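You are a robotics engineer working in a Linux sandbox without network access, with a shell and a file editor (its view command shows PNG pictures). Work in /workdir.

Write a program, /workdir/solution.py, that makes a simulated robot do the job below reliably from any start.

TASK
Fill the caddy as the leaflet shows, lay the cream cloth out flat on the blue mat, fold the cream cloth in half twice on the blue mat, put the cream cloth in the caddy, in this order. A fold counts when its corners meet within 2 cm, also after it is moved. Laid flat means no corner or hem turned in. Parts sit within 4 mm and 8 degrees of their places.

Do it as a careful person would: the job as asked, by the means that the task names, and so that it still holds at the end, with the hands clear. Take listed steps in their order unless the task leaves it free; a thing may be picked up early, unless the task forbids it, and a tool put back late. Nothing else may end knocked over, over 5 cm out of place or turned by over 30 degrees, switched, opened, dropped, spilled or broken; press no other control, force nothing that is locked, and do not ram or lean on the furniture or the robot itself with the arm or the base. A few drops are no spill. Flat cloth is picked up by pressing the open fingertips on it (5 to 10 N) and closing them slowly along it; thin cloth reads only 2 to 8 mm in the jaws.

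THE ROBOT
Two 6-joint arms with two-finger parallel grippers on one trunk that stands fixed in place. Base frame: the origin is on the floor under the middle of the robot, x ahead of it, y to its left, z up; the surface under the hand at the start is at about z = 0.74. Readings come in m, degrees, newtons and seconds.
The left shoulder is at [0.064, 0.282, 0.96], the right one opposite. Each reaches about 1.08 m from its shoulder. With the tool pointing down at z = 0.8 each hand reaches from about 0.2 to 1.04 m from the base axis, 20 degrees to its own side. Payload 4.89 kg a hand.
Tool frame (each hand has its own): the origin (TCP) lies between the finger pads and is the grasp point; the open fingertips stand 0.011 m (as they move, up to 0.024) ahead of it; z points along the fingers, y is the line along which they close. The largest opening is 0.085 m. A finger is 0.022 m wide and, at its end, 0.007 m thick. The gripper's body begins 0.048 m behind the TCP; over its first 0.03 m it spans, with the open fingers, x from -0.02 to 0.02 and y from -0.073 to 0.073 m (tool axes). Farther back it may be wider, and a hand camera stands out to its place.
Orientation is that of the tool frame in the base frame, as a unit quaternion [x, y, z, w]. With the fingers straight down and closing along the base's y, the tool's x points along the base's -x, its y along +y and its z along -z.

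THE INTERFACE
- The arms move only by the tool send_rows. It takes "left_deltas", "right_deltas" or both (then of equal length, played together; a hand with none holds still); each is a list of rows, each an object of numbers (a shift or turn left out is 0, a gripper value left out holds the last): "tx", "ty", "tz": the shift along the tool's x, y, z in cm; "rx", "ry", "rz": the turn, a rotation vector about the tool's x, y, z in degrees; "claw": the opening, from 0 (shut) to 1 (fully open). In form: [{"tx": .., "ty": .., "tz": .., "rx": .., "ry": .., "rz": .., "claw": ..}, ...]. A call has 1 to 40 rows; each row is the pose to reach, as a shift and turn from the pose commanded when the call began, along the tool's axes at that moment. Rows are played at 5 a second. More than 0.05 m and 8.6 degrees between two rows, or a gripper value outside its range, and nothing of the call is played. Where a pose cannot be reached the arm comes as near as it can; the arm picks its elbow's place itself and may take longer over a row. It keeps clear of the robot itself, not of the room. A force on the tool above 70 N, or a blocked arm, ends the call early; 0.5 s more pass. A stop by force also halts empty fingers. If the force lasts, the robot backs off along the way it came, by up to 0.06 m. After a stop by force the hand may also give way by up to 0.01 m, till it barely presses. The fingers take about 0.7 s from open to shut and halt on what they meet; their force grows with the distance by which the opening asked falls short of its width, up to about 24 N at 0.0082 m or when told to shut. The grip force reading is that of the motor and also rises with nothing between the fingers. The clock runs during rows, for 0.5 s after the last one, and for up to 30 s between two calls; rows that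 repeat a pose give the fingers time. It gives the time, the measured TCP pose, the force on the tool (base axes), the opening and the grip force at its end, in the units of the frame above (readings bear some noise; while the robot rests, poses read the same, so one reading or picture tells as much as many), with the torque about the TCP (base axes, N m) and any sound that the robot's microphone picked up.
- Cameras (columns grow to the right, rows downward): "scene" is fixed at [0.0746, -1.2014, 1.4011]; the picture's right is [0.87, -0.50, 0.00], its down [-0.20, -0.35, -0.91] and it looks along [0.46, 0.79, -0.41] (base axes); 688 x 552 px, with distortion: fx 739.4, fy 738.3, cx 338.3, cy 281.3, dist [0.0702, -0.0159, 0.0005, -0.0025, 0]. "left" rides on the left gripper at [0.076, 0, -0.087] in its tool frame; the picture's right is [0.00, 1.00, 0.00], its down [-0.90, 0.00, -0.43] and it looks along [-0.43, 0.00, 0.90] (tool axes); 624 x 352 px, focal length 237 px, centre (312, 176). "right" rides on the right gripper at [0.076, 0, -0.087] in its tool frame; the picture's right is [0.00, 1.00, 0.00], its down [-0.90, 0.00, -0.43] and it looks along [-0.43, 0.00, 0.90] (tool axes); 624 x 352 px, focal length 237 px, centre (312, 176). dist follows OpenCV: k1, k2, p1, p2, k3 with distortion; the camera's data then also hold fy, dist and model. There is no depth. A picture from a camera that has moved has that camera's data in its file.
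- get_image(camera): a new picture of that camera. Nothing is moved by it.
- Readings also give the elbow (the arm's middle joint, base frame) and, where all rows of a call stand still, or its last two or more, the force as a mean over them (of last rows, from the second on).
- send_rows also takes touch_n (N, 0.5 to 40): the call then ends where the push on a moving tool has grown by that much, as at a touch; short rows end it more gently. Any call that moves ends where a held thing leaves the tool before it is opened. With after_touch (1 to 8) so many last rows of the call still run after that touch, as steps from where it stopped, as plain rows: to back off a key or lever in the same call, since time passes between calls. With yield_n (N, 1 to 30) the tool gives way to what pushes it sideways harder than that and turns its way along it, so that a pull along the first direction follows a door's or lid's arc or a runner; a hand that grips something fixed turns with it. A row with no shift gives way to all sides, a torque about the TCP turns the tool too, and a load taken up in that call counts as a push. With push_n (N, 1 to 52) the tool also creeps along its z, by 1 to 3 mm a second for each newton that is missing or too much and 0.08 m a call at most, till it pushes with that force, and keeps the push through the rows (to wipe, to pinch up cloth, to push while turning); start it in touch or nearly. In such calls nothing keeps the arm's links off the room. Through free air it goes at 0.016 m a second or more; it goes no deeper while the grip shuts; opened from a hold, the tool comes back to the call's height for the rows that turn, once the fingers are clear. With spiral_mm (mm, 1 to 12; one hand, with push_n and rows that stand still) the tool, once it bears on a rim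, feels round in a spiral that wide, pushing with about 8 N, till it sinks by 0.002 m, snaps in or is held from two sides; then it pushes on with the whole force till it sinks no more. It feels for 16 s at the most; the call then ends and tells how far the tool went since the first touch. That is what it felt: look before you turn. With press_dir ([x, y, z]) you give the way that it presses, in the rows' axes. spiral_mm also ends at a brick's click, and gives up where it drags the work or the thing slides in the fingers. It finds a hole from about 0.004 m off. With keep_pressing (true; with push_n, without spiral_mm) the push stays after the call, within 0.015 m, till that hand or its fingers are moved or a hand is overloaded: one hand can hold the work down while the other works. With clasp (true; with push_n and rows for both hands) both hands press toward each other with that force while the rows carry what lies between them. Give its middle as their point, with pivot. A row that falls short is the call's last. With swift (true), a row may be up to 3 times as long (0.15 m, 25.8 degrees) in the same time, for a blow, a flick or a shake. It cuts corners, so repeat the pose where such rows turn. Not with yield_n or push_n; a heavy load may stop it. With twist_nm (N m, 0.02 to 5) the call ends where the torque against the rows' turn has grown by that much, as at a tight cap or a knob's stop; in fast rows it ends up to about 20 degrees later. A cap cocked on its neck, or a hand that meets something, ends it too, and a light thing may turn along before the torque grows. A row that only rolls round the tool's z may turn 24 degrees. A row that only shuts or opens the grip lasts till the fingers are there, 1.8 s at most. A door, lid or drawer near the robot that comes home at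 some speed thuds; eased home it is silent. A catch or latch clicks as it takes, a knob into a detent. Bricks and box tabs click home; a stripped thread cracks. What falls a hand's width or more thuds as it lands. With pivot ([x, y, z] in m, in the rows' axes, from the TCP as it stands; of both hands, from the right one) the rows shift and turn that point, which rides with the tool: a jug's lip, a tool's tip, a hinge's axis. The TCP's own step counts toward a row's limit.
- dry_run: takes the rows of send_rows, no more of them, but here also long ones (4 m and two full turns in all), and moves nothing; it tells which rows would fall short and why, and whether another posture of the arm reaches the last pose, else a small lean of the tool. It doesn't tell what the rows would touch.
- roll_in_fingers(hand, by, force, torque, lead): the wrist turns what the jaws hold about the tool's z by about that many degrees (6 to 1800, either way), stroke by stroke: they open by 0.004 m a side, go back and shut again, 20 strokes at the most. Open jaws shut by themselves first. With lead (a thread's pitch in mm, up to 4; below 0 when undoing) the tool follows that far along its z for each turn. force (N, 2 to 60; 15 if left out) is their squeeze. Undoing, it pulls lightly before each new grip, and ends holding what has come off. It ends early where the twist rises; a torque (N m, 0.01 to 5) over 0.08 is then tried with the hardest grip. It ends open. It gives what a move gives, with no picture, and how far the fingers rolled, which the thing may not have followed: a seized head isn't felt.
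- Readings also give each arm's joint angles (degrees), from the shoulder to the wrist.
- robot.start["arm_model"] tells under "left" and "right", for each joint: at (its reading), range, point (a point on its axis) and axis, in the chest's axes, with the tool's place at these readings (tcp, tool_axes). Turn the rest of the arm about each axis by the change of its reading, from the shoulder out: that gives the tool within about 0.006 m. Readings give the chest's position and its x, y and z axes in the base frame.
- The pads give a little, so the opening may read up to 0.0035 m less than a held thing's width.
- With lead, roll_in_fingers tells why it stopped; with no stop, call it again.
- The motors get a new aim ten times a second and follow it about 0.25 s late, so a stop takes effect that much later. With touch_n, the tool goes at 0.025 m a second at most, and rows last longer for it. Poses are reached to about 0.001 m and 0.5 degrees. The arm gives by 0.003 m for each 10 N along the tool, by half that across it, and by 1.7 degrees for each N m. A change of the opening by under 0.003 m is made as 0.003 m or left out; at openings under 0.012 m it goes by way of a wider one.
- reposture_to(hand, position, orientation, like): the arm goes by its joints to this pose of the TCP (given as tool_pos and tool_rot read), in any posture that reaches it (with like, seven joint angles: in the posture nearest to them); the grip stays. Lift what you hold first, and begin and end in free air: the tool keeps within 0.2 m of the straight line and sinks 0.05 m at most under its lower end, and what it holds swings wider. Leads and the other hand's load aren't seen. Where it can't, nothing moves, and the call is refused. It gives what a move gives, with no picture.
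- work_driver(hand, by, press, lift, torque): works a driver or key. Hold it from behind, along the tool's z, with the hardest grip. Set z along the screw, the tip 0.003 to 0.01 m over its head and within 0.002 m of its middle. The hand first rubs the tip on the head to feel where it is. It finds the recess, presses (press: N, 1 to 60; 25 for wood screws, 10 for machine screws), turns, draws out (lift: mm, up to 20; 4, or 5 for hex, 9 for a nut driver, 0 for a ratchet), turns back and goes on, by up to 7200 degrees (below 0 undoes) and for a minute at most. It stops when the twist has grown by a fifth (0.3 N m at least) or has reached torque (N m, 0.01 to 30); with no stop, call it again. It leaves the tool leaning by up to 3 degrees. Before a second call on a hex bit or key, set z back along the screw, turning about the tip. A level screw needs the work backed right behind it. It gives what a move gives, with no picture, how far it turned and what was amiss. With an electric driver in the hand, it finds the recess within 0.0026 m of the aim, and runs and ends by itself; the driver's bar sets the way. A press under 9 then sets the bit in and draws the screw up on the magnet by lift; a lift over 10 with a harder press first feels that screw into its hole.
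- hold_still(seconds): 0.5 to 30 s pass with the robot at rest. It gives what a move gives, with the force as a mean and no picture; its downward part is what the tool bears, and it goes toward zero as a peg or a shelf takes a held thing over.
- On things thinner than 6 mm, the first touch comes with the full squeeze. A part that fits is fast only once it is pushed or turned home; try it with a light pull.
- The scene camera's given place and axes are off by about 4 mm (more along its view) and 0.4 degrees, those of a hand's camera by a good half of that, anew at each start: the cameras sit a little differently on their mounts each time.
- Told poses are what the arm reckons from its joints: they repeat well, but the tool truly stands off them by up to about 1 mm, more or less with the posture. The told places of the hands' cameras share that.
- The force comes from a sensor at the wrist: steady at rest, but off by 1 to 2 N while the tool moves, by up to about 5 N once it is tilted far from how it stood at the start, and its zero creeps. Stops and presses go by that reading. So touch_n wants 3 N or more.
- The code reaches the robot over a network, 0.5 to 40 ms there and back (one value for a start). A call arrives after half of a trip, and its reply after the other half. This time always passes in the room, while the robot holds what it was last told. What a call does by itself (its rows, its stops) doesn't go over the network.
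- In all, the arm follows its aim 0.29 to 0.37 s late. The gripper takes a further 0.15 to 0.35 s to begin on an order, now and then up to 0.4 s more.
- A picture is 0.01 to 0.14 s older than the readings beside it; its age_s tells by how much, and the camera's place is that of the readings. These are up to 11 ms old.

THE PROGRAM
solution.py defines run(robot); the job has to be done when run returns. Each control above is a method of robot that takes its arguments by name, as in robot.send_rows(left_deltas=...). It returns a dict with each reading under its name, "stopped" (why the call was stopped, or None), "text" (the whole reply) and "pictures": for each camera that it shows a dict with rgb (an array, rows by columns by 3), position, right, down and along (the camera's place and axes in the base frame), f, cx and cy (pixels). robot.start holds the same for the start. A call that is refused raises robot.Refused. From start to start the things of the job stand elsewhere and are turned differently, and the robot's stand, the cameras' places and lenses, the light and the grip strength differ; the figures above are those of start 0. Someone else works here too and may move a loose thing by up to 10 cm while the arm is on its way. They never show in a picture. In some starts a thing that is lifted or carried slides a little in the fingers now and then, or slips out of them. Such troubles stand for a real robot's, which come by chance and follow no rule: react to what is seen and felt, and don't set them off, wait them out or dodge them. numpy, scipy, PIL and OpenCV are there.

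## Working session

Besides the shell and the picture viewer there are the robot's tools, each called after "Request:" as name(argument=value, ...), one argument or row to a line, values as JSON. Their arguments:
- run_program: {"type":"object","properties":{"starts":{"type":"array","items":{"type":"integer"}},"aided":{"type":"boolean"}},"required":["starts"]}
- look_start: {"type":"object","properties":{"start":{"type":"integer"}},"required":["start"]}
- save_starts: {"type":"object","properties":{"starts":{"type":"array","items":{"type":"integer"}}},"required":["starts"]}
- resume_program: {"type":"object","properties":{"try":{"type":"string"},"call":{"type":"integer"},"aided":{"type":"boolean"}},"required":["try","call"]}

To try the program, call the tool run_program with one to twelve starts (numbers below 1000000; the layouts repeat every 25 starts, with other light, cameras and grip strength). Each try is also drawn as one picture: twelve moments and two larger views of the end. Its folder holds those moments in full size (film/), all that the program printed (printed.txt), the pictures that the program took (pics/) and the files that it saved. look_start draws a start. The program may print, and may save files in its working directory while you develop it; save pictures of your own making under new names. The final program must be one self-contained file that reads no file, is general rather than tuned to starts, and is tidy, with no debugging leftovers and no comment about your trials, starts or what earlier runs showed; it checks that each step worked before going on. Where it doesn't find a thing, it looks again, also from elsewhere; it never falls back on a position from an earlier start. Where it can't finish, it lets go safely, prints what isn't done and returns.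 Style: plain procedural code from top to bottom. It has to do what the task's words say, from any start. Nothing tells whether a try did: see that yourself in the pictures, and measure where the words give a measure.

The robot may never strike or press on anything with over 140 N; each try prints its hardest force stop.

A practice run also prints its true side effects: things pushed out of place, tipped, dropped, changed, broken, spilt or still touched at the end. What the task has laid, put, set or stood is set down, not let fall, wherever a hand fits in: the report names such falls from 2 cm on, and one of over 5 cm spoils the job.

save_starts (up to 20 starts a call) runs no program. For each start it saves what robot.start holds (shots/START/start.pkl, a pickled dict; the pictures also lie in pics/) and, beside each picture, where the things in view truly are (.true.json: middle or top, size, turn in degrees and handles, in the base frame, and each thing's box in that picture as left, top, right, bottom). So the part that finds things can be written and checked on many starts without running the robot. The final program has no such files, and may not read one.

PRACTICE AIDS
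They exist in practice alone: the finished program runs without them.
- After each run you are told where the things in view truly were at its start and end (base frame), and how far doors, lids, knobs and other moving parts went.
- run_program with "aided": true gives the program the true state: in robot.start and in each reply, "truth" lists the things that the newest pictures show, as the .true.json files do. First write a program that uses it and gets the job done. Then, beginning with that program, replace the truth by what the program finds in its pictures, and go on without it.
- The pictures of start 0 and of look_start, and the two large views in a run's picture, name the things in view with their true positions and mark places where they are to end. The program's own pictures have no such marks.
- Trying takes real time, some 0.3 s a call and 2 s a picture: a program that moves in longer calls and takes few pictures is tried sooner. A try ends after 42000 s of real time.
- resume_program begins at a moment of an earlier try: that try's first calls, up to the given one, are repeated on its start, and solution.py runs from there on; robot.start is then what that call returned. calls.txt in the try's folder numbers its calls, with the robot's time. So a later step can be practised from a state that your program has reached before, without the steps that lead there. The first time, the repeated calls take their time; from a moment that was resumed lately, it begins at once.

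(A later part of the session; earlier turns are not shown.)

```bash
cd /workdir; for d in runs/038_*; do echo "== $d"; grep "TROUBLE\|GAVE\|cloth\|2mm\|pinched\|hang\|short" $d/log.txt | cut -c1-260; done
```

```text
== runs/038_start17
  47.3    fit clothes brush 1117 0.5962 [0.001  0.0003 1.    ]
  47.3   saw clothes brush [0.7246 0.4103 0.74  ] [0.001  0.0003 1.    ]
 193.9 TROUBLE the stain stick does not go in [array([0.5999, 0.4455, 0.9794]), array([0.6742, 0.0679, 0.9001])]
 196.0 GAVE UP the stain stick does not go in
== runs/038_start2
  47.1    fit clothes brush 683.9 0.8039 [-0.0002  0.001   1.    ]
  47.1   saw clothes brush [0.8655 0.2359 0.74  ] [-0.0002  0.001   1.    ]
 137.8 PART clothes brush
 142.3    fit clothes brush 2255 0.7103 [0.0004 0.0001 1.    ]
 162.2    fit clothes brush 2008 0.695 [0.0017 0.0004 1.    ]
 181.6 seated? clothes brush 0.48435467
 287.2   cloth 0.03862 true [[-168, 221, -3], [-36, 211, -3], [-10, 443, -3], [-175, 448, -1]] open 0.41 top 0.781 PAIRS [-132.   10.] [-165.    5.] seen-true [[2, -1], [1, 0], [0, 0], [1, 0]]
 295.9   2mm [(0.0019, array(33.8)), (0.0024, array(0.9))]
 297.7   pinched [(0.0019, array(33.6), array([-1. , -0.1,  6.6])), (0.0019, array(33.8), array([-0.1,  0.5,  6.8]))]
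 302.3   hang true [[-231, -133, 89], [-226, -141, 149], [-239, 124, 167], [-241, 185, 98]] open 0.14 top 1.005 PAIRS [-5.  8.] [-2. 61.]
 313.4   cloth 0.04537 true [[-99, -138, 1], [-24, -143, 1], [-13, 133, 1], [-93, 197, 2]] open 0.49 top 0.785 PAIRS [-75.   5.] [-80.  64.] seen-true [[1, 1], [64, -8], [54, 14], [1, -1]]
 326.9   cloth 0.06263 true [[-94, -137, 1], [29, -145, 1], [43, 138, 2], [-93, 194, 2]] open 0.66 top 0.776 PAIRS [-123.    8.] [-136.   56.] seen-true [[1, 1], [55, -13], [61, 5], [1, -1]]
== runs/038_start20
  45.2    fit clothes brush 487.6 0.8393 [-0.0014  0.001   1.    ]
  45.2   saw clothes brush [1.0146 0.301  0.74  ] [-0.0014  0.001   1.    ]
 135.5 PART clothes brush
 139.5    fit clothes brush 3821 0.64 [ 0.002  -0.0044  1.    ]
 161.8    fit clothes brush 1938 0.4964 [-0.0011 -0.0013  1.    ]
 181.2 seated? clothes brush 0.45836052
 283.3   cloth 0.08562 true [[-234, 180, -31], [32, 169, 1], [36, 509, -3], [-232, 520, -28]] open 1.0 top 0.745 sides 268 340 269 340 seen-true [[19, -2], [-1, -1], [-1, -1], [17, 2]]
 290.4   2mm [(0.0022, array(3.5)), (0.0022, array(2.9))]
 292.3   pinched [(0.0019, array(36.8), array([ 1.5, -0.6,  5.6])), (0.0019, array(36.8), array([-0.3, -0.6,  7. ]))]
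 296.8   hang true [[-244, -154, 16], [-222, -168, 216], [-215, 170, 223], [-243, 187, 25]] open 0.13 top 1.002 sides 202 338 201 341
 307.4   cloth 0.07149 true [[-176, -158, 1], [43, -165, 1], [46, 170, 1], [-174, 184, 1]] open 0.8 top 0.764 sides 219 335 220 342 seen-true [[0, 2], [0, 0], [0, -1], [0, -1]]
 322.2   cloth 0.09017 true [[-176, -158, 1], [103, -166, 1], [106, 170, 1], [-174, 184, 1]] open 1.0 top 0.76 sides 279 336 280 342 seen-true [[0, 2], [-2, 0], [0, -1], [0, -1]]
== runs/038_start9
  43.6    fit clothes brush 558.2 0.7473 [0.0021 0.001  1.    ]
  43.6   saw clothes brush [0.8263 0.2176 0.74  ] [0.0021 0.001  1.    ]
 129.2 PART clothes brush
 132.6    fit clothes brush 2188 0.7324 [ 0.0028 -0.0011  1.    ]
 156.1    fit clothes brush 1903 0.5603 [ 0.0003 -0.0034  1.    ]
 175.7 seated? clothes brush 0.46333554
 274.9   cloth 0.09076 true [[-233, 220, -25], [36, 185, 1], [69, 524, -3], [-211, 559, -3]] open 1.0 top 0.746 sides 273 341 282 340 seen-true [[18, -5], [-1, -1], [-3, 1], [-4, -1]]
 281.5   2mm [(0.0025, array(20.5)), (0.0015, array(0.1))]
 287.7   pinched [(0.0025, array(19.8), array([-0.3, -2.3,  6.6])), (0.0015, array(0.), array([0.1, 2.2, 6.8]))]
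 287.7 GAVE UP the pinch did not take the cloth
```

```bash
cd /workdir && wc -l src/*.py dev/*.py
```

```text
    99 src/10_head.py
   230 src/20_vision.py
   163 src/30_findparts.py
    36 src/35_findcloth.py
   149 src/40_motion.py
   346 src/50_parts.py
   125 src/60_cloth.py
    14 src/90_run.py
   352 dev/base.py
    15 dev/build.py
    33 dev/colstat.py
    10 dev/crop.py
    60 dev/devlog.py
    17 dev/e1.py
    55 dev/e10.py
    44 dev/e11.py
    14 dev/e12.py
    24 dev/e13.py
    46 dev/e14.py
    27 dev/e15.py
    27 dev/e16.py
    20 dev/e17.py
    57 dev/e18.py
    53 dev/e19.py
    29 dev/e2.py
    98 dev/e20.py
    20 dev/e21.py
    32 dev/e3.py
    25 dev/e4.py
    18 dev/e5.py
    29 dev/e6.py
    29 dev/e7.py
    38 dev/e8.py
    72 dev/e9.py
    30 dev/lib.py
     7 dev/pic.py
    32 dev/r1.py
    13 dev/sheet.py
    25 dev/t1.py
    18 dev/t10.py
    10 dev/t11.py
    12 dev/t12.py
    12 dev/t13.py
    13 dev/t14.py
    12 dev/t15.py
    10 dev/t16.py
    12 dev/t17.py
    16 dev/t18.py
    39 dev/t2.py
    24 dev/t3.py
     9 dev/t4.py
    11 dev/t5.py
     6 dev/t6.py
     9 dev/t7.py
     9 dev/t8.py
    38 dev/t9.py
     4 dev/vs.py
  2777 total
```

```bash
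cd /workdir && cat src/10_head.py src/40_motion.py src/60_cloth.py src/90_run.py
```

```text
"""Fills the ironing caddy, lays the cloth flat on the mat, folds it twice and puts it in the caddy."""
from collections import namedtuple

import cv2
import numpy as np
from scipy.optimize import least_squares
from scipy.spatial.transform import Rotation as Rot

UP = np.array([0.0, 0.0, 1.0])
TABLE_Z, MAT_Z = 0.740, 0.744
MAT_HALF = np.array([0.18, 0.21])
CLOTH_SIZE = np.array([0.282, 0.340])
LEAFLET_HALF, LEAFLET_SLOPE = 0.21, np.array([0.45, 0.0, 0.893])
FULL_OPEN, PINCH = 0.085, 0.034
HANDS = {'left': 1, 'right': -1}

# The caddy, from the middle of its underside.
CADDY_HALF = np.array([0.15, 0.13])
RIM_Z, FLOOR_Z, PEG_Z = 0.035, 0.005, 0.0637
BIN_MIDDLE = np.array([-0.037, 0.0, FLOOR_Z])
BIN_HALF = np.array([0.107, 0.124])
HOLES = [((0.108, 0.094, RIM_Z), 0.022), ((0.108, 0.034, RIM_Z), 0.013), ((0.108, -0.028, RIM_Z), 0.018)]
PEG, PEG_RADIUS = np.array([0.111, -0.0914, 0.0]), 0.0153

# A part is a body of revolution made of convex pieces, each a list of (height, radius) in mm.
# grip: height of the TCP on it; seat: its foot's place in the caddy; mouth: the height at which it enters.
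Part = namedtuple('Part', 'name colours pieces height radius grip seat mouth')
PARTS = BOTTLE, STICK, BRUSH, ROLL, STOPPER = [
    Part('starch bottle', ('blue', 'white'),
         [[(0, 20.7), (84.8, 20.8), (89.8, 19.2), (100, 12)], [(104, 13.3), (124.5, 13.3), (126, 12)]],
         0.126, 0.021, 0.084, (0.108, 0.094, FLOOR_Z), RIM_Z),
    Part('stain stick', ('yellow',), [[(0, 10), (1.8, 11.7), (63, 11.7)], [(63, 12.2), (90.7, 12.2), (92.2, 10.7)]],
         0.092, 0.012, 0.075, (0.108, 0.034, FLOOR_Z), RIM_Z),
    Part('clothes brush', ('brown', 'dark'),
         [[(0, 13), (3.6, 16.5), (32, 16.5), (45, 11.7)], [(45, 11.7), (62, 11.7)],
          [(62, 11.7), (72.6, 17.8), (81.8, 17.8)], [(81.8, 17.2), (105.6, 20.4)]],
         0.106, 0.020, 0.085, (0.108, -0.028, FLOOR_Z), RIM_Z),
    Part('lint roll', ('green',), [[(0, 23), (100, 23)], [(99.5, 16), (99.6, 16)]],
         0.100, 0.023, 0.080, PEG + UP * FLOOR_Z, PEG_Z),
    Part('stopper', ('orange',), [[(0, 14), (14, 14)], [(14, 23.5), (23.5, 23.5), (25, 22)]],
         0.025, 0.0235, 0.036, PEG + UP * (FLOOR_Z + 0.086), FLOOR_Z + 0.100),
]
ROLL_GRIP = 0.0405  # The roll is a soft tube: squeezed harder than to this opening, it no longer fits its peg.

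# Means and spreads of log(red/green), log(blue/green) and log brightness relative to the table's.
COLOURS = {
    'table': ((0.42, -0.10, 0.0), (0.07, 0.07, 0.45)),
    'mat': ((-0.20, 0.18, 0.0), (0.06, 0.06, 0.45)),
    'cloth': ((0.05, -0.17, 0.6), (0.05, 0.05, 0.40)),
    'white': ((0.02, -0.06, 0.7), (0.05, 0.05, 0.40)),
    'dark': ((0.02, -0.05, -0.8), (0.07, 0.09, 0.55)),
    'blue': ((-0.50, 0.40, -0.2), (0.13, 0.10, 0.45)),
    'yellow': ((0.26, -1.35, -0.1), (0.10, 0.38, 0.50)),
    'brown': ((0.47, -0.46, -0.7), (0.10, 0.13, 0.40)),
    'green': ((-0.37, -0.30, -0.1), (0.10, 0.10, 0.60)),
    'orange': ((0.70, -0.80, 0.1), (0.12, 0.20, 0.45)),
}

# What the program has learnt so far: the robot, its last reply, the cameras' corrections, mat and caddy.
S = {}


class Trouble(Exception):
    """A step did not work; the message says how."""


# ---------------------------------------------------------------- geometry

def unit(v):
    v = np.asarray(v, float)
    return v / np.linalg.norm(v)


def at(xy, z):
    return np.array([xy[0], xy[1], z], float)


def turn(axis, degrees):
    return Rot.from_euler(axis, degrees, degrees=True)


def down(yaw=0.0, lean=0.0, roll=0.0):
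    """Fingers down, closing along y; lean points them toward +x, roll toward +y, then yaw turns all that."""
    return turn('z', yaw) * turn('x', roll) * turn('y', 180 - lean)


def ahead(opening):
    """How far the fingertips stand ahead of the TCP."""
    return 0.024 - 0.013 * (opening / FULL_OPEN) ** 2.6


def heading(v):
    return np.degrees(np.arctan2(v[1], v[0]))


def grid(*axes):
    return np.stack(np.meshgrid(*axes, indexing='ij'), -1)




# ---------------------------------------------------------------- moving

def reading(hand, name):
    return np.array(S['now'][f'{hand}_{name}'], float)


def pose(hand):
    return reading(hand, 'tool_pos'), Rot.from_quat(reading(hand, 'tool_rot'))


def width(hand):
    return float(reading(hand, 'gripper_width'))


def play(paths, **options):
    """Plays rows of (place, rotation, opening) for one or both hands. Tells whether it ended on a touch."""
    count = max(len(path) for path in paths.values())
    for first in range(0, count, 40):
        for hand, path in paths.items():
            tcp, axes = pose(hand)
            options[hand + '_deltas'] = rows = []
            for k in range(first, min(first + 40, count)):
                place, rot, opening = path[min(k, len(path) - 1)]
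                numbers = *axes.inv().apply(place - tcp) * 100, *(axes.inv() * rot).as_rotvec(degrees=True)
                rows.append(dict(zip(('tx', 'ty', 'tz', 'rx', 'ry', 'rz'), map(float, numbers))))
                if opening is not None:
                    rows[-1]['claw'] = float(np.clip(opening / FULL_OPEN, 0, 1))
        try:
            S['now'] = S['robot'].send_rows(**options)
        except S['robot'].Refused as refusal:
            raise Trouble(f'a move was refused: {refusal}')
        stopped = S['now']['stopped']
        if stopped and 'as much as was asked' in stopped:
            return True
        if stopped:
            raise Trouble(stopped)
    return False


def move(goals, step=0.045, **options):
    """Takes one or both hands along straight lines through lists of (place, rotation, opening).

    None keeps a value. Tells whether the move ended on a touch."""
    paths = {hand: [(*pose(hand), None)] for hand in goals}
    for k in range(max(len(way) for way in goals.values())):
        legs = {}
        for hand, way in goals.items():
            (start, before, _), (place, rot, opening) = paths[hand][-1], way[min(k, len(way) - 1)]
            turns = [(down().inv() * r).as_rotvec(degrees=True) for r in (before, before if rot is None else rot)]
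            legs[hand] = np.array([start, start if place is None else place]), np.array(turns), opening
        count = 1 + int(max(max(np.linalg.norm(places[1] - places[0]) / step, np.linalg.norm(turns[1] - turns[0]) / 8)
                            for places, turns, _ in legs.values()))
        for hand, (places, turns, opening) in legs.items():
            paths[hand] += [(place, down() * Rot.from_rotvec(twist, degrees=True), opening) for place, twist
                            in zip(np.linspace(*places, count + 1)[1:], np.linspace(*turns, count + 1)[1:])]
    if play({hand: path[1:] for hand, path in paths.items()}, **options):
        return True
    for hand, path in paths.items():
        miss = (pose(hand)[0] - path[-1][0])[:2 if 'push_n' in options else 3]
        if np.linalg.norm(miss) > 0.012:
            log('short', hand, miss, S['now']['text'][:300])
            raise Trouble(f'the {hand} hand fell short of its goal')
    return False


def stay(hand, opening, rows=3):
    return [(*pose(hand), opening)] * rows


def way_to(hand, place, rot, opening, height=0.94):
    """Waypoints that lead up, across in front of the leaflet, and down to a pose."""
    start = pose(hand)[0]
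    if np.linalg.norm((place - start)[:2]) < 0.02 and (pose(hand)[1].inv() * rot).magnitude() < 0.1:
        return [(place, rot, opening)]
    first, last = (at(p, max(p[2], height)) for p in (start, place))
    front = S['mat'][0] + 0.16 if 'mat' in S else np.inf
    before, after = (np.minimum(p, (front, np.inf, np.inf)) for p in (first, last))
    return [(first, None, None), (before, None, opening), (after, rot, opening), (last, rot, opening),
            (place, rot, opening)]


def send(hand, place, rot, opening=FULL_OPEN):
    """Takes a hand to a pose and the other one out of its way."""
    other = 'left' if hand == 'right' else 'right'
    goals = {hand: way_to(hand, place, rot, opening)}
    side = HANDS[other]
    if side * (pose(other)[0][1] - place[1]) < 0.33 or pose(other)[0][2] < 0.92:
        y = side * max(side * pose(other)[0][1], side * place[1] + 0.36)
        goals[other] = way_to(other, np.array([0.56, np.clip(y, -0.62, 0.52), 0.98]), down(), FULL_OPEN)
    move(goals)


def look(hand):
    reply = S['robot'].get_image(camera=hand)
    dump(hand, reply)  # DEV
    return prepared(reply['pictures'][hand], width(hand), S['mount'][hand])


def look_from(hand, place, rot):
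    send(hand, within_reach(hand, place, rot), rot)
    return look(hand)


def reach_left(hand, place, rot):
    """By how much the arm could stretch further at this pose; below 0 where it is out of reach."""
    side, fingers = HANDS[hand], rot.apply(UP)
    wrist = place - 0.242 * fingers - (0.06, 0.42 * side, 0.96)
    bearing = np.arctan2(wrist[1], wrist[0]) + side * np.arcsin(0.133 / max(np.hypot(*wrist[:2]), 0.14))
    across = np.array([-np.sin(bearing), np.cos(bearing), 0])
    return 0.817 - np.linalg.norm(wrist - across * (wrist @ across) - 0.1 * unit(np.cross(fingers, across)))


def within_reach(hand, place, rot):
    """The place, drawn in toward the arm as far as it has to be."""
    for _ in range(30):
        if reach_left(hand, place, rot) < 0.008:
            place = place - 0.01 * unit(at(place[:2] - (0.06, 0.42 * HANDS[hand]), 0))
    return place


def hand_points(opening):
    """Points on the outside of the fingers, the gripper's body and the camera, in the tool's axes."""
    half = opening / 2
    flank = [(half, ahead(opening)), (half + 0.008, ahead(opening)), (half + 0.016, -0.015), (half + 0.03, -0.035),
             (0.073, -0.05), (0.06, -0.09)]
    return np.array([(x, side * y, z) for side in (-1, 1) for x in (-0.011, 0.011) for y, z in flank]
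                    + [(x, 0, z) for x in (-0.04, 0.04) for z in (-0.08, -0.14, -0.2)]
                    + [(x, y, z) for x, z in ((0.06, -0.08), (0.095, -0.075)) for y in (-0.025, 0, 0.025)])


def clearance(points, skip=None):
    """How far the nearest of the points is from the leaflet, the caddy, a heap of cloth and the parts but skip."""
    points = points.reshape(-1, 3)
    place, rot = S['caddy']
    local = rot.inv().apply(points - place)
    outside = (np.abs(local[:, :2]) - CADDY_HALF).max(1)
    inside = (BIN_HALF - np.abs(local - BIN_MIDDLE)[:, :2]).min(1)
    gaps = [from_leaflet(points), np.max([outside, inside, local[:, 2] - RIM_Z], 0).min()]
    if area_of(S['cloth']) < 0.7 * CLOTH_SIZE.prod():
        low, high = at(S['cloth'].min(0), 0), at(S['cloth'].max(0), TABLE_Z + 0.05)
        gaps.append(np.maximum(low - points, points - high).max(1).min())
    for part in PARTS:
        if part is not skip and part.name in S['parts']:
            place, rot = S['parts'][part.name]
            x, y, z = rot.inv().apply(points - place).T
            gaps.append(np.max([np.hypot(x, y) - part.radius, z - part.height, -z], 0).min())
    return min(gaps)


# ---------------------------------------------------------------- handling cloth

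def fingertips(hand, tip, rot, opening):
    """The waypoint that sets the fingertips down on a place. The hand tilts in the pads' plane if it has to reach."""
    ways = []
    for tilt in (0, 5, -5, 10, -10, 15, -15, 20, -20, 25, -25, 30, -30, 35, -35):
        axes = rot * turn('y', tilt)
        place = tip - axes.apply(UP * ahead(opening)) + UP * 0.011 * abs(axes.apply((1, 0, 0))[2])
        ways.append((min(reach_left(hand, place, axes), 0.012), place, axes))
    return *max(ways, key=lambda way: way[0])[1:], opening


def tip_of(hand):
    tcp, axes = pose(hand)
    return tcp + axes.apply(UP * ahead(width(hand)))


def cloth_floor(xy):
    """The height of flat cloth under a fingertip at this place."""
    return 0.001 + (MAT_Z if (np.abs(xy[:2] - S['mat'][:2]) < MAT_HALF + 0.012).all() else TABLE_Z)


def press(spots, opening, force):
    """Presses fingertips on the cloth; spots gives a place and a rotation for each hand."""
    goals = {hand: fingertips(hand, at(xy, cloth_floor(xy)), rot, opening) for hand, (xy, rot) in spots.items()}
    move({hand: [(place + UP * rise, rot, opening) for rise in (0.04, 0.012, 0.003)]
          for hand, (place, rot, _) in goals.items()})
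    for _ in range(6):
        play({hand: stay(hand, opening) for hand in spots}, push_n=force)
        if all(reading(hand, 'contact_force')[2] > 0.6 * force for hand in spots):
            return
    raise Trouble('the fingertips did not meet the cloth')


def holds_cloth(hand):
    return 0.0008 < width(hand) < 0.009 and reading(hand, 'finger_force') > 10


def pinch(spots):
    """Pinches up a ridge of cloth with each hand."""
    press(spots, PINCH, 7)
    play({hand: sum((stay(hand, opening, 1) for opening in (0.027, 0.020, 0.014)), []) + stay(hand, 0.002, 4)
          for hand in spots}, push_n=7)
    log('  2mm', [(width(h), reading(h, 'finger_force')) for h in spots])
    play({hand: stay(hand, 0, 4) for hand in spots})
    log('  pinched', [(width(h), reading(h, 'finger_force'), reading(h, 'contact_force')) for h in spots])
    if not all(holds_cloth(hand) for hand in spots):
        raise Trouble('the pinch did not take the cloth')


def drag(spots, shifts):
    """Presses shut fingertips on the cloth and draws them along."""
    press(spots, 0, 4)
    move({hand: [(pose(hand)[0] + at(shifts[hand], 0), None, None)] for hand in spots}, step=0.008, push_n=4)
    move({hand: [(pose(hand)[0] + UP * 0.04, None, None)] for hand in spots})


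def side_by_side(x, y, z, spread, lean=0.0, opening=0.0):
    """Waypoints for both hands, closing along x with their cameras outward."""
    return {hand: fingertips(hand, np.array([x, y + side * spread / 2, z]), turn('y', -lean) * down(-90 * side), opening)
            for hand, side in HANDS.items()}


def together(*stages, **options):
    """Takes the hands through stages, each of which holds a waypoint for each hand."""
    return move({hand: [stage[hand] for stage in stages] for hand in stages[0]}, **options)


def see_cloth(middle):
    """The cloth's outline from both hands' cameras."""
    views = side_by_side(middle[0], middle[1], 0.93, 0.24, opening=FULL_OPEN)
    move({hand: way_to(hand, *view) for hand, view in views.items()})
    outline = cloth_outline(*[look(hand) for hand in HANDS])
    if outline is None:
        raise Trouble('the cloth is not where it was')
    S['cloth'] = outline
    log('  cloth', area_of(outline), cloth_report(corners_of(outline)))
    return outline


# ---------------------------------------------------------------- laying the cloth flat

def lay_out(outline):
    """Hangs the cloth from its far corners and draws it onto the mat."""
    inset, margin = 0.045, 0.024
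    _, right, left, _ = corners_of(outline)
    spots = {hand: (corner + (-inset, -side * margin), down(-90 * side))
             for (hand, side), corner in zip(HANDS.items(), (left, right))}
    pinch(spots)
    (x, y), spread = np.mean([tip_of(hand) for hand in HANDS], 0)[:2], np.linalg.norm(tip_of('left') - tip_of('right'))
    full = CLOTH_SIZE[1] - 2 * margin - 0.003
    hang, flap = CLOTH_SIZE[0] - inset - PINCH / 2, inset - PINCH / 2
    near, middle = S['mat'][:2] - (MAT_HALF[0] + 0.015, 0)
    together({hand: (pose(hand)[0] + UP * 0.03, None, 0) for hand in HANDS},
             side_by_side(x - 0.06, y, 0.77 + hang, min(spread, full)),
             side_by_side(near - 0.03, middle, 0.77 + hang, full), step=0.035)
    log('  hang', cloth_report())
    S['robot'].get_image(camera='scene')  # DEV
    if not all(holds_cloth(hand) for hand in HANDS):
        raise Trouble('the cloth has slipped out of the fingers')
    end = near + hang + 0.01
    together(*[side_by_side(x, middle, z, full) for x, z in
               ((near - 0.02, MAT_Z + hang), (end - 0.07, 0.80), (end, 0.80))], step=0.025)
    together(side_by_side(end, middle, MAT_Z + flap + 0.005, full), side_by_side(end - 0.8 * flap, middle, 0.753, full),
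             step=0.01)
    move({hand: stay(hand, 0.03) + [(pose(hand)[0] + UP * 0.06, None, None)] for hand in HANDS})


def smooth(outline):
    """Draws the far corners outward, which opens the pinched ridges."""
    _, right, left, _ = corners_of(outline)
    spots = {}
    for (hand, side), corner in zip(HANDS.items(), (left, right)):
        edge = edge_at(outline, corner - (0.05, side * 0.022), np.array([1.0, 0]))
        spots[hand] = edge - (0.004, 0), down()
    drag(spots, {hand: (0.06, 0.003 * side) for hand, side in HANDS.items()})


def lay_flat():
    locate_cloth()
    lay_out(see_cloth(S['cloth'].mean(0) + (0.03, 0)))
    smooth(see_cloth(S['mat']))
    see_cloth(S['mat'])


# ---------------------------------------------------------------- the job

def run(robot):
    S.clear()
    S.update(robot=robot, now=robot.start, mount={hand: np.zeros(6) for hand in HANDS}, parts={}, filled=0)
    try:
        survey()
        fill_caddy()
        lay_flat()
    except Trouble as trouble:
        log('GAVE UP', trouble)
        print('Not done:', trouble)
```

```bash
cd /workdir && cat src/20_vision.py src/35_findcloth.py
```

```text
# ---------------------------------------------------------------- pictures

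def colour_maps(rgb):
    """For each colour, how likely each pixel is to have it. Table and mat tell the cast and the exposure."""
    logs = np.log(cv2.GaussianBlur(rgb, (0, 0), 0.8) + 4)
    tint = np.dstack([logs[..., 0] - logs[..., 1], logs[..., 2] - logs[..., 1], logs.mean(-1)])
    cast = np.vstack([tint[::3, ::3].reshape(-1, 3) - COLOURS[name][0] for name in ('table', 'mat')])
    cast = cast[np.hypot(cast[:, 0], cast[:, 1]) < 0.13]
    tint -= np.median(cast, 0) if len(cast) > 300 else (0, 0, 4.3)
    like = {name: (1 + (((tint - np.float32(mean)) / np.float32(spread)) ** 2).sum(-1) / 8) ** -5 / np.prod(spread)
            for name, (mean, spread) in COLOURS.items()}
    total = sum(like.values()) + 0.02
    return {name: (value / total).astype(np.float32) for name, value in like.items()}, tint


def clear_of_fingers(pic, opening):
    """1 where the picture is not hidden by the hand's own fingers, else 0."""
    rows, columns = pic['rgb'].shape[:2]
    tip = np.array([0.011 - 0.076, opening / 2, ahead(opening) + 0.087])
    depth = tip @ (-0.43, 0, 0.90)
    u, v = pic['f'] * tip[1] / depth, pic['cy'] + pic['f'] * (tip @ (-0.90, 0, -0.43)) / depth
    mask = np.ones((rows, columns), np.float32)
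    for side in (-1, 1):
        finger = [(u - 6, v - 9), (u + 26, v - 9), (u + 52, v + 26), (u + 112, v + 38), (columns / 2, rows - 12),
                  (columns / 2, rows), (0, rows), (0, rows - 24), (u - 6, rows - 24)]
        cv2.fillPoly(mask, [np.int32([(pic['cx'] + side * a, b) for a, b in finger])], 0)
    return mask


def prepared(raw, opening, mount):
    """A camera's picture with what is derived from it; mount corrects the camera's place and axes."""
    rgb = np.asarray(raw['rgb'], np.float32)
    pic = dict(rgb=rgb, f=raw['f'], cx=raw['cx'] - 0.5, cy=raw['cy'] - 0.5, position=np.array(raw['position']),
               axes=Rot.from_matrix(np.array([raw['right'], raw['down'], raw['along']]).T).as_matrix())
    pic['smooth'] = cv2.GaussianBlur(rgb, (0, 0), 0.7)
    du, dv = (cv2.Sobel(pic['smooth'], -1, *order) / 8 for order in ((1, 0), (0, 1)))
    edges = np.dstack([(du * du - dv * dv).sum(-1), 2 * (du * dv).sum(-1)])
    pic['edges'] = cv2.GaussianBlur(edges / ((du * du + dv * dv).sum(-1, keepdims=True) + 30), (0, 0), 0.7)
    pic['maps'], pic['tint'] = colour_maps(rgb)
    pic['clear'] = clear_of_fingers(pic, opening)
    return remounted(pic, mount)


def remounted(pic, mount):
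    return dict(pic, position=pic['position'] + pic['axes'] @ mount[:3],
                axes=pic['axes'] @ Rot.from_rotvec(mount[3:]).as_matrix())


def project(pic, points):
    d = (points - pic['position']) @ pic['axes']
    return d[..., :2] * (pic['f'] / np.maximum(d[..., 2:], 1e-3)) + (pic['cx'], pic['cy'])


def back_project(pic, uv, z):
    uv = np.asarray(uv, float)
    rays = np.concatenate([uv - (pic['cx'], pic['cy']), np.full_like(uv[..., :1], pic['f'])], -1) @ pic['axes'].T
    return pic['position'] + rays * (z - pic['position'][2]) / np.minimum(rays[..., 2:], -1e-3)


def sample(image, uv):
    """The image's values at an array of pixel places with two leading axes; 0 outside the picture."""
    return cv2.remap(image, np.clip(uv, -9, 9999).astype(np.float32), None, cv2.INTER_LINEAR)


def edge_scores(pic, segments, shifts):
    """For each shift, the share of the segments that then lie along an edge in the picture."""
    ends = project(pic, segments)
    along = ends[:, 1] - ends[:, 0]
    u, v = (along / np.maximum(np.linalg.norm(along, axis=1, keepdims=True), 1e-6)).T
    edges = sample(pic['edges'] * pic['clear'][..., None], project(pic, segments.mean(1) + shifts[:, None]))
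    return (edges[..., 0] * (v * v - u * u) - 2 * edges[..., 1] * u * v).mean(1)


def edge_offsets(pic, uv, normals, reach):
    """How far along its normal the clearest edge lies from each pixel place, and how far to trust it."""
    steps = np.arange(-reach - 1, reach + 1.1, 0.5)
    lines = uv[:, None] + normals[:, None] * steps[:, None]
    colours = sample(pic['smooth'], lines)
    change = np.linalg.norm(colours[:, 2:] - colours[:, :-2], axis=-1)
    best = 1 + np.argmax((change * np.exp(-0.5 * (steps[1:-1] / reach) ** 2))[:, 1:-1], 1)
    before, peak, after = (change[np.arange(len(uv)), best + k] for k in (-1, 0, 1))
    offsets = steps[best + 1] + 0.25 * (before - after) / np.minimum(before - 2 * peak + after, -1e-6)
    seen = (sample(pic['clear'], lines).min(1) > 0.99) & (peak >= np.maximum(before, after))
    return np.where(seen, offsets, 0), np.clip(peak / 10, 0, 1) * seen


def fit_edges(pics, outline, place, rot, slack, pivot=None, frame=Rot.identity(), mount_slack=(0, 0), reach=5):
    """Moves a model until its outline lies on the pictures' edges.

    outline(pic, place, rot) gives short segments in the model's own axes. slack holds the shifts (m) and
    turns (degrees) to be expected along the frame's axes, mount_slack those of the camera on its mount.
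    Gives the place, the rotation, the camera's correction and the share of the outline that fits."""
    scale = np.r_[slack[:3], np.radians(slack[3:]), [mount_slack[0]] * 3, [np.radians(mount_slack[1])] * 3]
    pivot = place if pivot is None else pivot

    def moved(x):
        step = x * scale
        twist = Rot.from_rotvec(frame.apply(step[3:6]))
        return pivot + twist.apply(place - pivot) + frame.apply(step[:3]), twist * rot, step[6:]

    def misses(x):
        p, r, mount = moved(x)
        return np.concatenate([((project(remounted(pic, mount), p + r.apply(points)) - uv) * normals).sum(1)
                               for pic, points, uv, normals in found])

    x, trust = np.zeros(12), np.zeros(0)
    for width in (reach, (reach + 2) / 2, 2, 2):
        p, r, mount = moved(x)
        found, trusts = [], []
        for pic in pics:
            view = remounted(pic, mount)
            segments = outline(view, p, r)
            ends = project(view, p + segments @ r.as_matrix().T)
            along = ends[:, 1] - ends[:, 0]
            normals = along[:, ::-1] * (1, -1) / np.maximum(np.linalg.norm(along, axis=1, keepdims=True), 1e-6)
            offsets, sure = edge_offsets(view, ends.mean(1), normals, width)
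            shown = sample(view['clear'], ends.mean(1)[None])[0] > 0.99
            found.append((pic, segments.mean(1)[shown], (ends.mean(1) + normals * offsets[:, None])[shown],
                          normals[shown]))
            trusts.append(sure[shown])
        trust = np.concatenate(trusts)
        if trust.sum() < 10:
            return place, rot, np.zeros(6), 0.0
        for _ in range(3):
            weights = np.sqrt(trust / (1 + (misses(x) / (0.25 * width)) ** 2))
            x = least_squares(lambda y: np.r_[misses(y) * weights, y], x, method='lm', max_nfev=40).x
    return *moved(x), float(np.mean((np.abs(misses(x)) < 1) & (trust > 0.2)))


# ---------------------------------------------------------------- finding the mat, the leaflet and the caddy

def segments_of(points):
    return np.stack([points[:-1], points[1:]], 1)


def circle(middle, radius, count=48):
    angles = np.linspace(0, 2 * np.pi, count + 1)
    return np.asarray(middle) + radius * np.stack([np.cos(angles), np.sin(angles), 0 * angles], 1)


def rectangle_sides(half, z, inset):
    """The four sides as (outward normal, points along it)."""
    sides = []
    for k in (0, 1):
        for sign in (-1, 1):
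            normal, along = np.eye(3)[k] * sign, np.eye(3)[1 - k]
            run = np.linspace(inset - half[1 - k], half[1 - k] - inset, 40)
            sides.append((normal, normal * half[k] + along * run[:, None] + UP * z))
    return sides


def best_match(pic, evidence, points, wanted, places, yaws):
    """The place and yaw at which the evidence (-1 to 1) under the points best agrees with what is wanted."""
    evidence = cv2.GaussianBlur(evidence * pic['clear'], (0, 0), 1.0)
    scores = np.array([sample(evidence, project(pic, places[:, None] + turn('z', yaw).apply(points))) @ wanted
                       for yaw in yaws]) / np.abs(wanted).sum()
    k, i = np.unravel_index(np.argmax(scores), scores.shape)
    return places[i], turn('z', yaws[k]), scores[k, i]


def border_points(half, z, gap):
    sides = rectangle_sides(half, z, 0.015)
    inner, outer = (np.vstack([run[::4] + normal * shift for normal, run in sides]) for shift in (-gap, gap))
    return np.vstack([inner, outer]), np.r_[np.ones(len(inner)), -np.ones(len(outer))]


def mat_outline(pic, place, rot):
    return np.vstack([segments_of(run) for _, run in rectangle_sides(MAT_HALF, 0, 0.01)])


def find_mat(pic):
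    """The middle of the mat's top, or None."""
    places = grid(np.arange(0.45, 0.95, 0.004), np.arange(-0.35, 0.3, 0.004), [MAT_Z]).reshape(-1, 3)
    place, rot, score = best_match(pic, 2 * pic['maps']['mat'] - 1, *border_points(MAT_HALF, 0, 0.005), places, [0])
    place, _, _, share = fit_edges([pic], mat_outline, place, rot, (0.005, 0.005, 0, 0, 0, 0))
    return place if score > 0.4 and share > 0.4 else None


def find_leaflet(pic):
    """The middle of the leaflet's lower edge and its rotation, or None."""
    up_the_face = LEAFLET_SLOPE * np.linspace(0.01, 0.15, 8)[:, None]
    lower, sides = np.outer(np.linspace(-0.2, 0.2, 21), (0, 1, 0)), []
    for sign in (-1, 1):
        sides.append([up_the_face + (0, sign * (LEAFLET_HALF + gap), 0) for gap in (-0.006, 0.01)])
    inner = np.vstack([lower + LEAFLET_SLOPE * 0.006] + [side[0] for side in sides])
    outer = np.vstack([lower - (0.008, 0, 0)] + [side[1] for side in sides])
    places = at(S['mat'], TABLE_Z) + grid(np.arange(0.16, 0.36, 0.004), np.arange(-0.35, 0.25, 0.006), [0]).reshape(-1, 3)
    evidence = 1 - 2 * (pic['maps']['table'] + pic['maps']['mat'])
    place, rot, score = best_match(pic, evidence, np.vstack([inner, outer]),
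                                   np.r_[np.ones(len(inner)), -np.ones(len(outer))], places, np.arange(-30, 31, 2))
    return (place, rot) if score > 0.4 else None


def from_leaflet(points):
    """How far the nearest of the points is from the leaflet and its stand; below 0 inside."""
    place, rot = S['leaflet']
    x, y, z = rot.inv().apply(points - place).T
    return np.max([z * LEAFLET_SLOPE[0] - x * LEAFLET_SLOPE[2], np.abs(y) - LEAFLET_HALF, z - 0.265], 0).min()


def caddy_outline(pic, place, rot):
    """The rims of the empty holes, the bare peg, and the walls' edges that stand out against the table."""
    eye = rot.inv().apply(pic['position'] - place)
    lines = [circle(middle, radius) for middle, radius in HOLES[S['filled']:]]
    if S['filled'] <= len(HOLES):
        lines.append(circle(PEG + UP * PEG_Z, 0.011))
        toward = (eye - PEG) * (1, 1, 0)
        if np.linalg.norm(toward) > 0.04:
            spread = np.degrees(np.arccos(PEG_RADIUS / np.linalg.norm(toward)))
            lines += [PEG + turn('z', angle).apply(unit(toward)) * PEG_RADIUS + np.outer(np.linspace(0.025, 0.057, 13), UP)
                      for angle in (-spread, spread)]
    lines += [run - UP * RIM_Z * (normal @ (eye - run[0]) > 0)
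              for normal, run in rectangle_sides(CADDY_HALF + 0.0002, RIM_Z, 0.015)]
    return np.vstack([segments_of(line) for line in lines])


def find_caddy(pic, near, span, yaws):
    """The caddy's place and rotation within span of a point, or None."""
    points, wanted = border_points(CADDY_HALF, RIM_Z, 0.006)
    evidence = 1 - 2 * (pic['maps']['table'] + pic['maps']['mat'])
    place, rot = at(near, TABLE_Z), turn('z', np.mean(yaws))
    for step, reach, turns in ((0.006, span, yaws), (0.002, 0.008, None)):
        steps = np.arange(-reach, reach + 1e-6, step)
        turns = heading(rot.apply((1, 0, 0))) + np.arange(-3, 4) if turns is None else turns
        place, rot, score = best_match(pic, evidence, points, wanted, place + grid(steps, steps, [0]).reshape(-1, 3),
                                       turns)
    place, rot, _, share = fit_edges([pic], caddy_outline, place, rot, (0.005, 0.005, 0, 0, 0, 2), reach=7)
    return (place, rot) if score > 0.2 and share > 0.55 else None




# ---------------------------------------------------------------- finding the cloth

def cloth_outline(*pics):
    """The outline of the cloth on the table and the mat, as points a millimetre apart; None if it isn't seen."""
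    points = S['mat'] + grid(np.arange(-0.215, 0.3, 0.001), np.arange(-0.23, 0.62, 0.001), [0.001])[:, :, 0]
    on_mat = (np.abs(points - S['mat'])[..., :2] < MAT_HALF - 0.003).all(-1)
    covers = []
    for pic in pics:
        maps = {name: sample(values * pic['clear'], project(pic, points)) for name, values in pic['maps'].items()}
        covers.append(maps['cloth'] + on_mat * (maps['table'] + maps['orange'] + maps['brown'] + 0.5 * maps['white']))
    mask = cv2.morphologyEx(np.uint8(np.max(covers, 0) > 0.5), cv2.MORPH_OPEN, np.ones((3, 3)))
    mask = cv2.morphologyEx(mask, cv2.MORPH_CLOSE, cv2.getStructuringElement(cv2.MORPH_ELLIPSE, (25, 25)))
    contours, _ = cv2.findContours(mask, cv2.RETR_EXTERNAL, cv2.CHAIN_APPROX_NONE)
    contour = max(contours, key=cv2.contourArea, default=None)
    if contour is None or cv2.contourArea(contour) < 5000:
        return None
    return points[contour[:, 0, 1], contour[:, 0, 0], :2]


def area_of(outline):
    return cv2.contourArea(np.float32(outline))


def corners_of(outline):
    """The near right, far right, far left and near left corner of an outline."""
    slant = (cv2.minAreaRect(np.float32(outline))[2] + 45) % 90 - 45
    diagonals = turn('z', slant).apply([(-1, -1, 0), (1, -1, 0), (1, 1, 0), (-1, 1, 0)])[:, :2]
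    return np.array([outline[reach > reach.max() - 0.0008].mean(0) for reach in diagonals @ outline.T])


def edge_at(outline, point, direction):
    """The outermost place at which a line from a point in some direction meets the outline."""
    along, across = (outline - point) @ direction, (outline - point) @ (-direction[1], direction[0])
    return point + direction * along[np.abs(across) < max(0.003, np.abs(across).min() + 0.001)].max()
```

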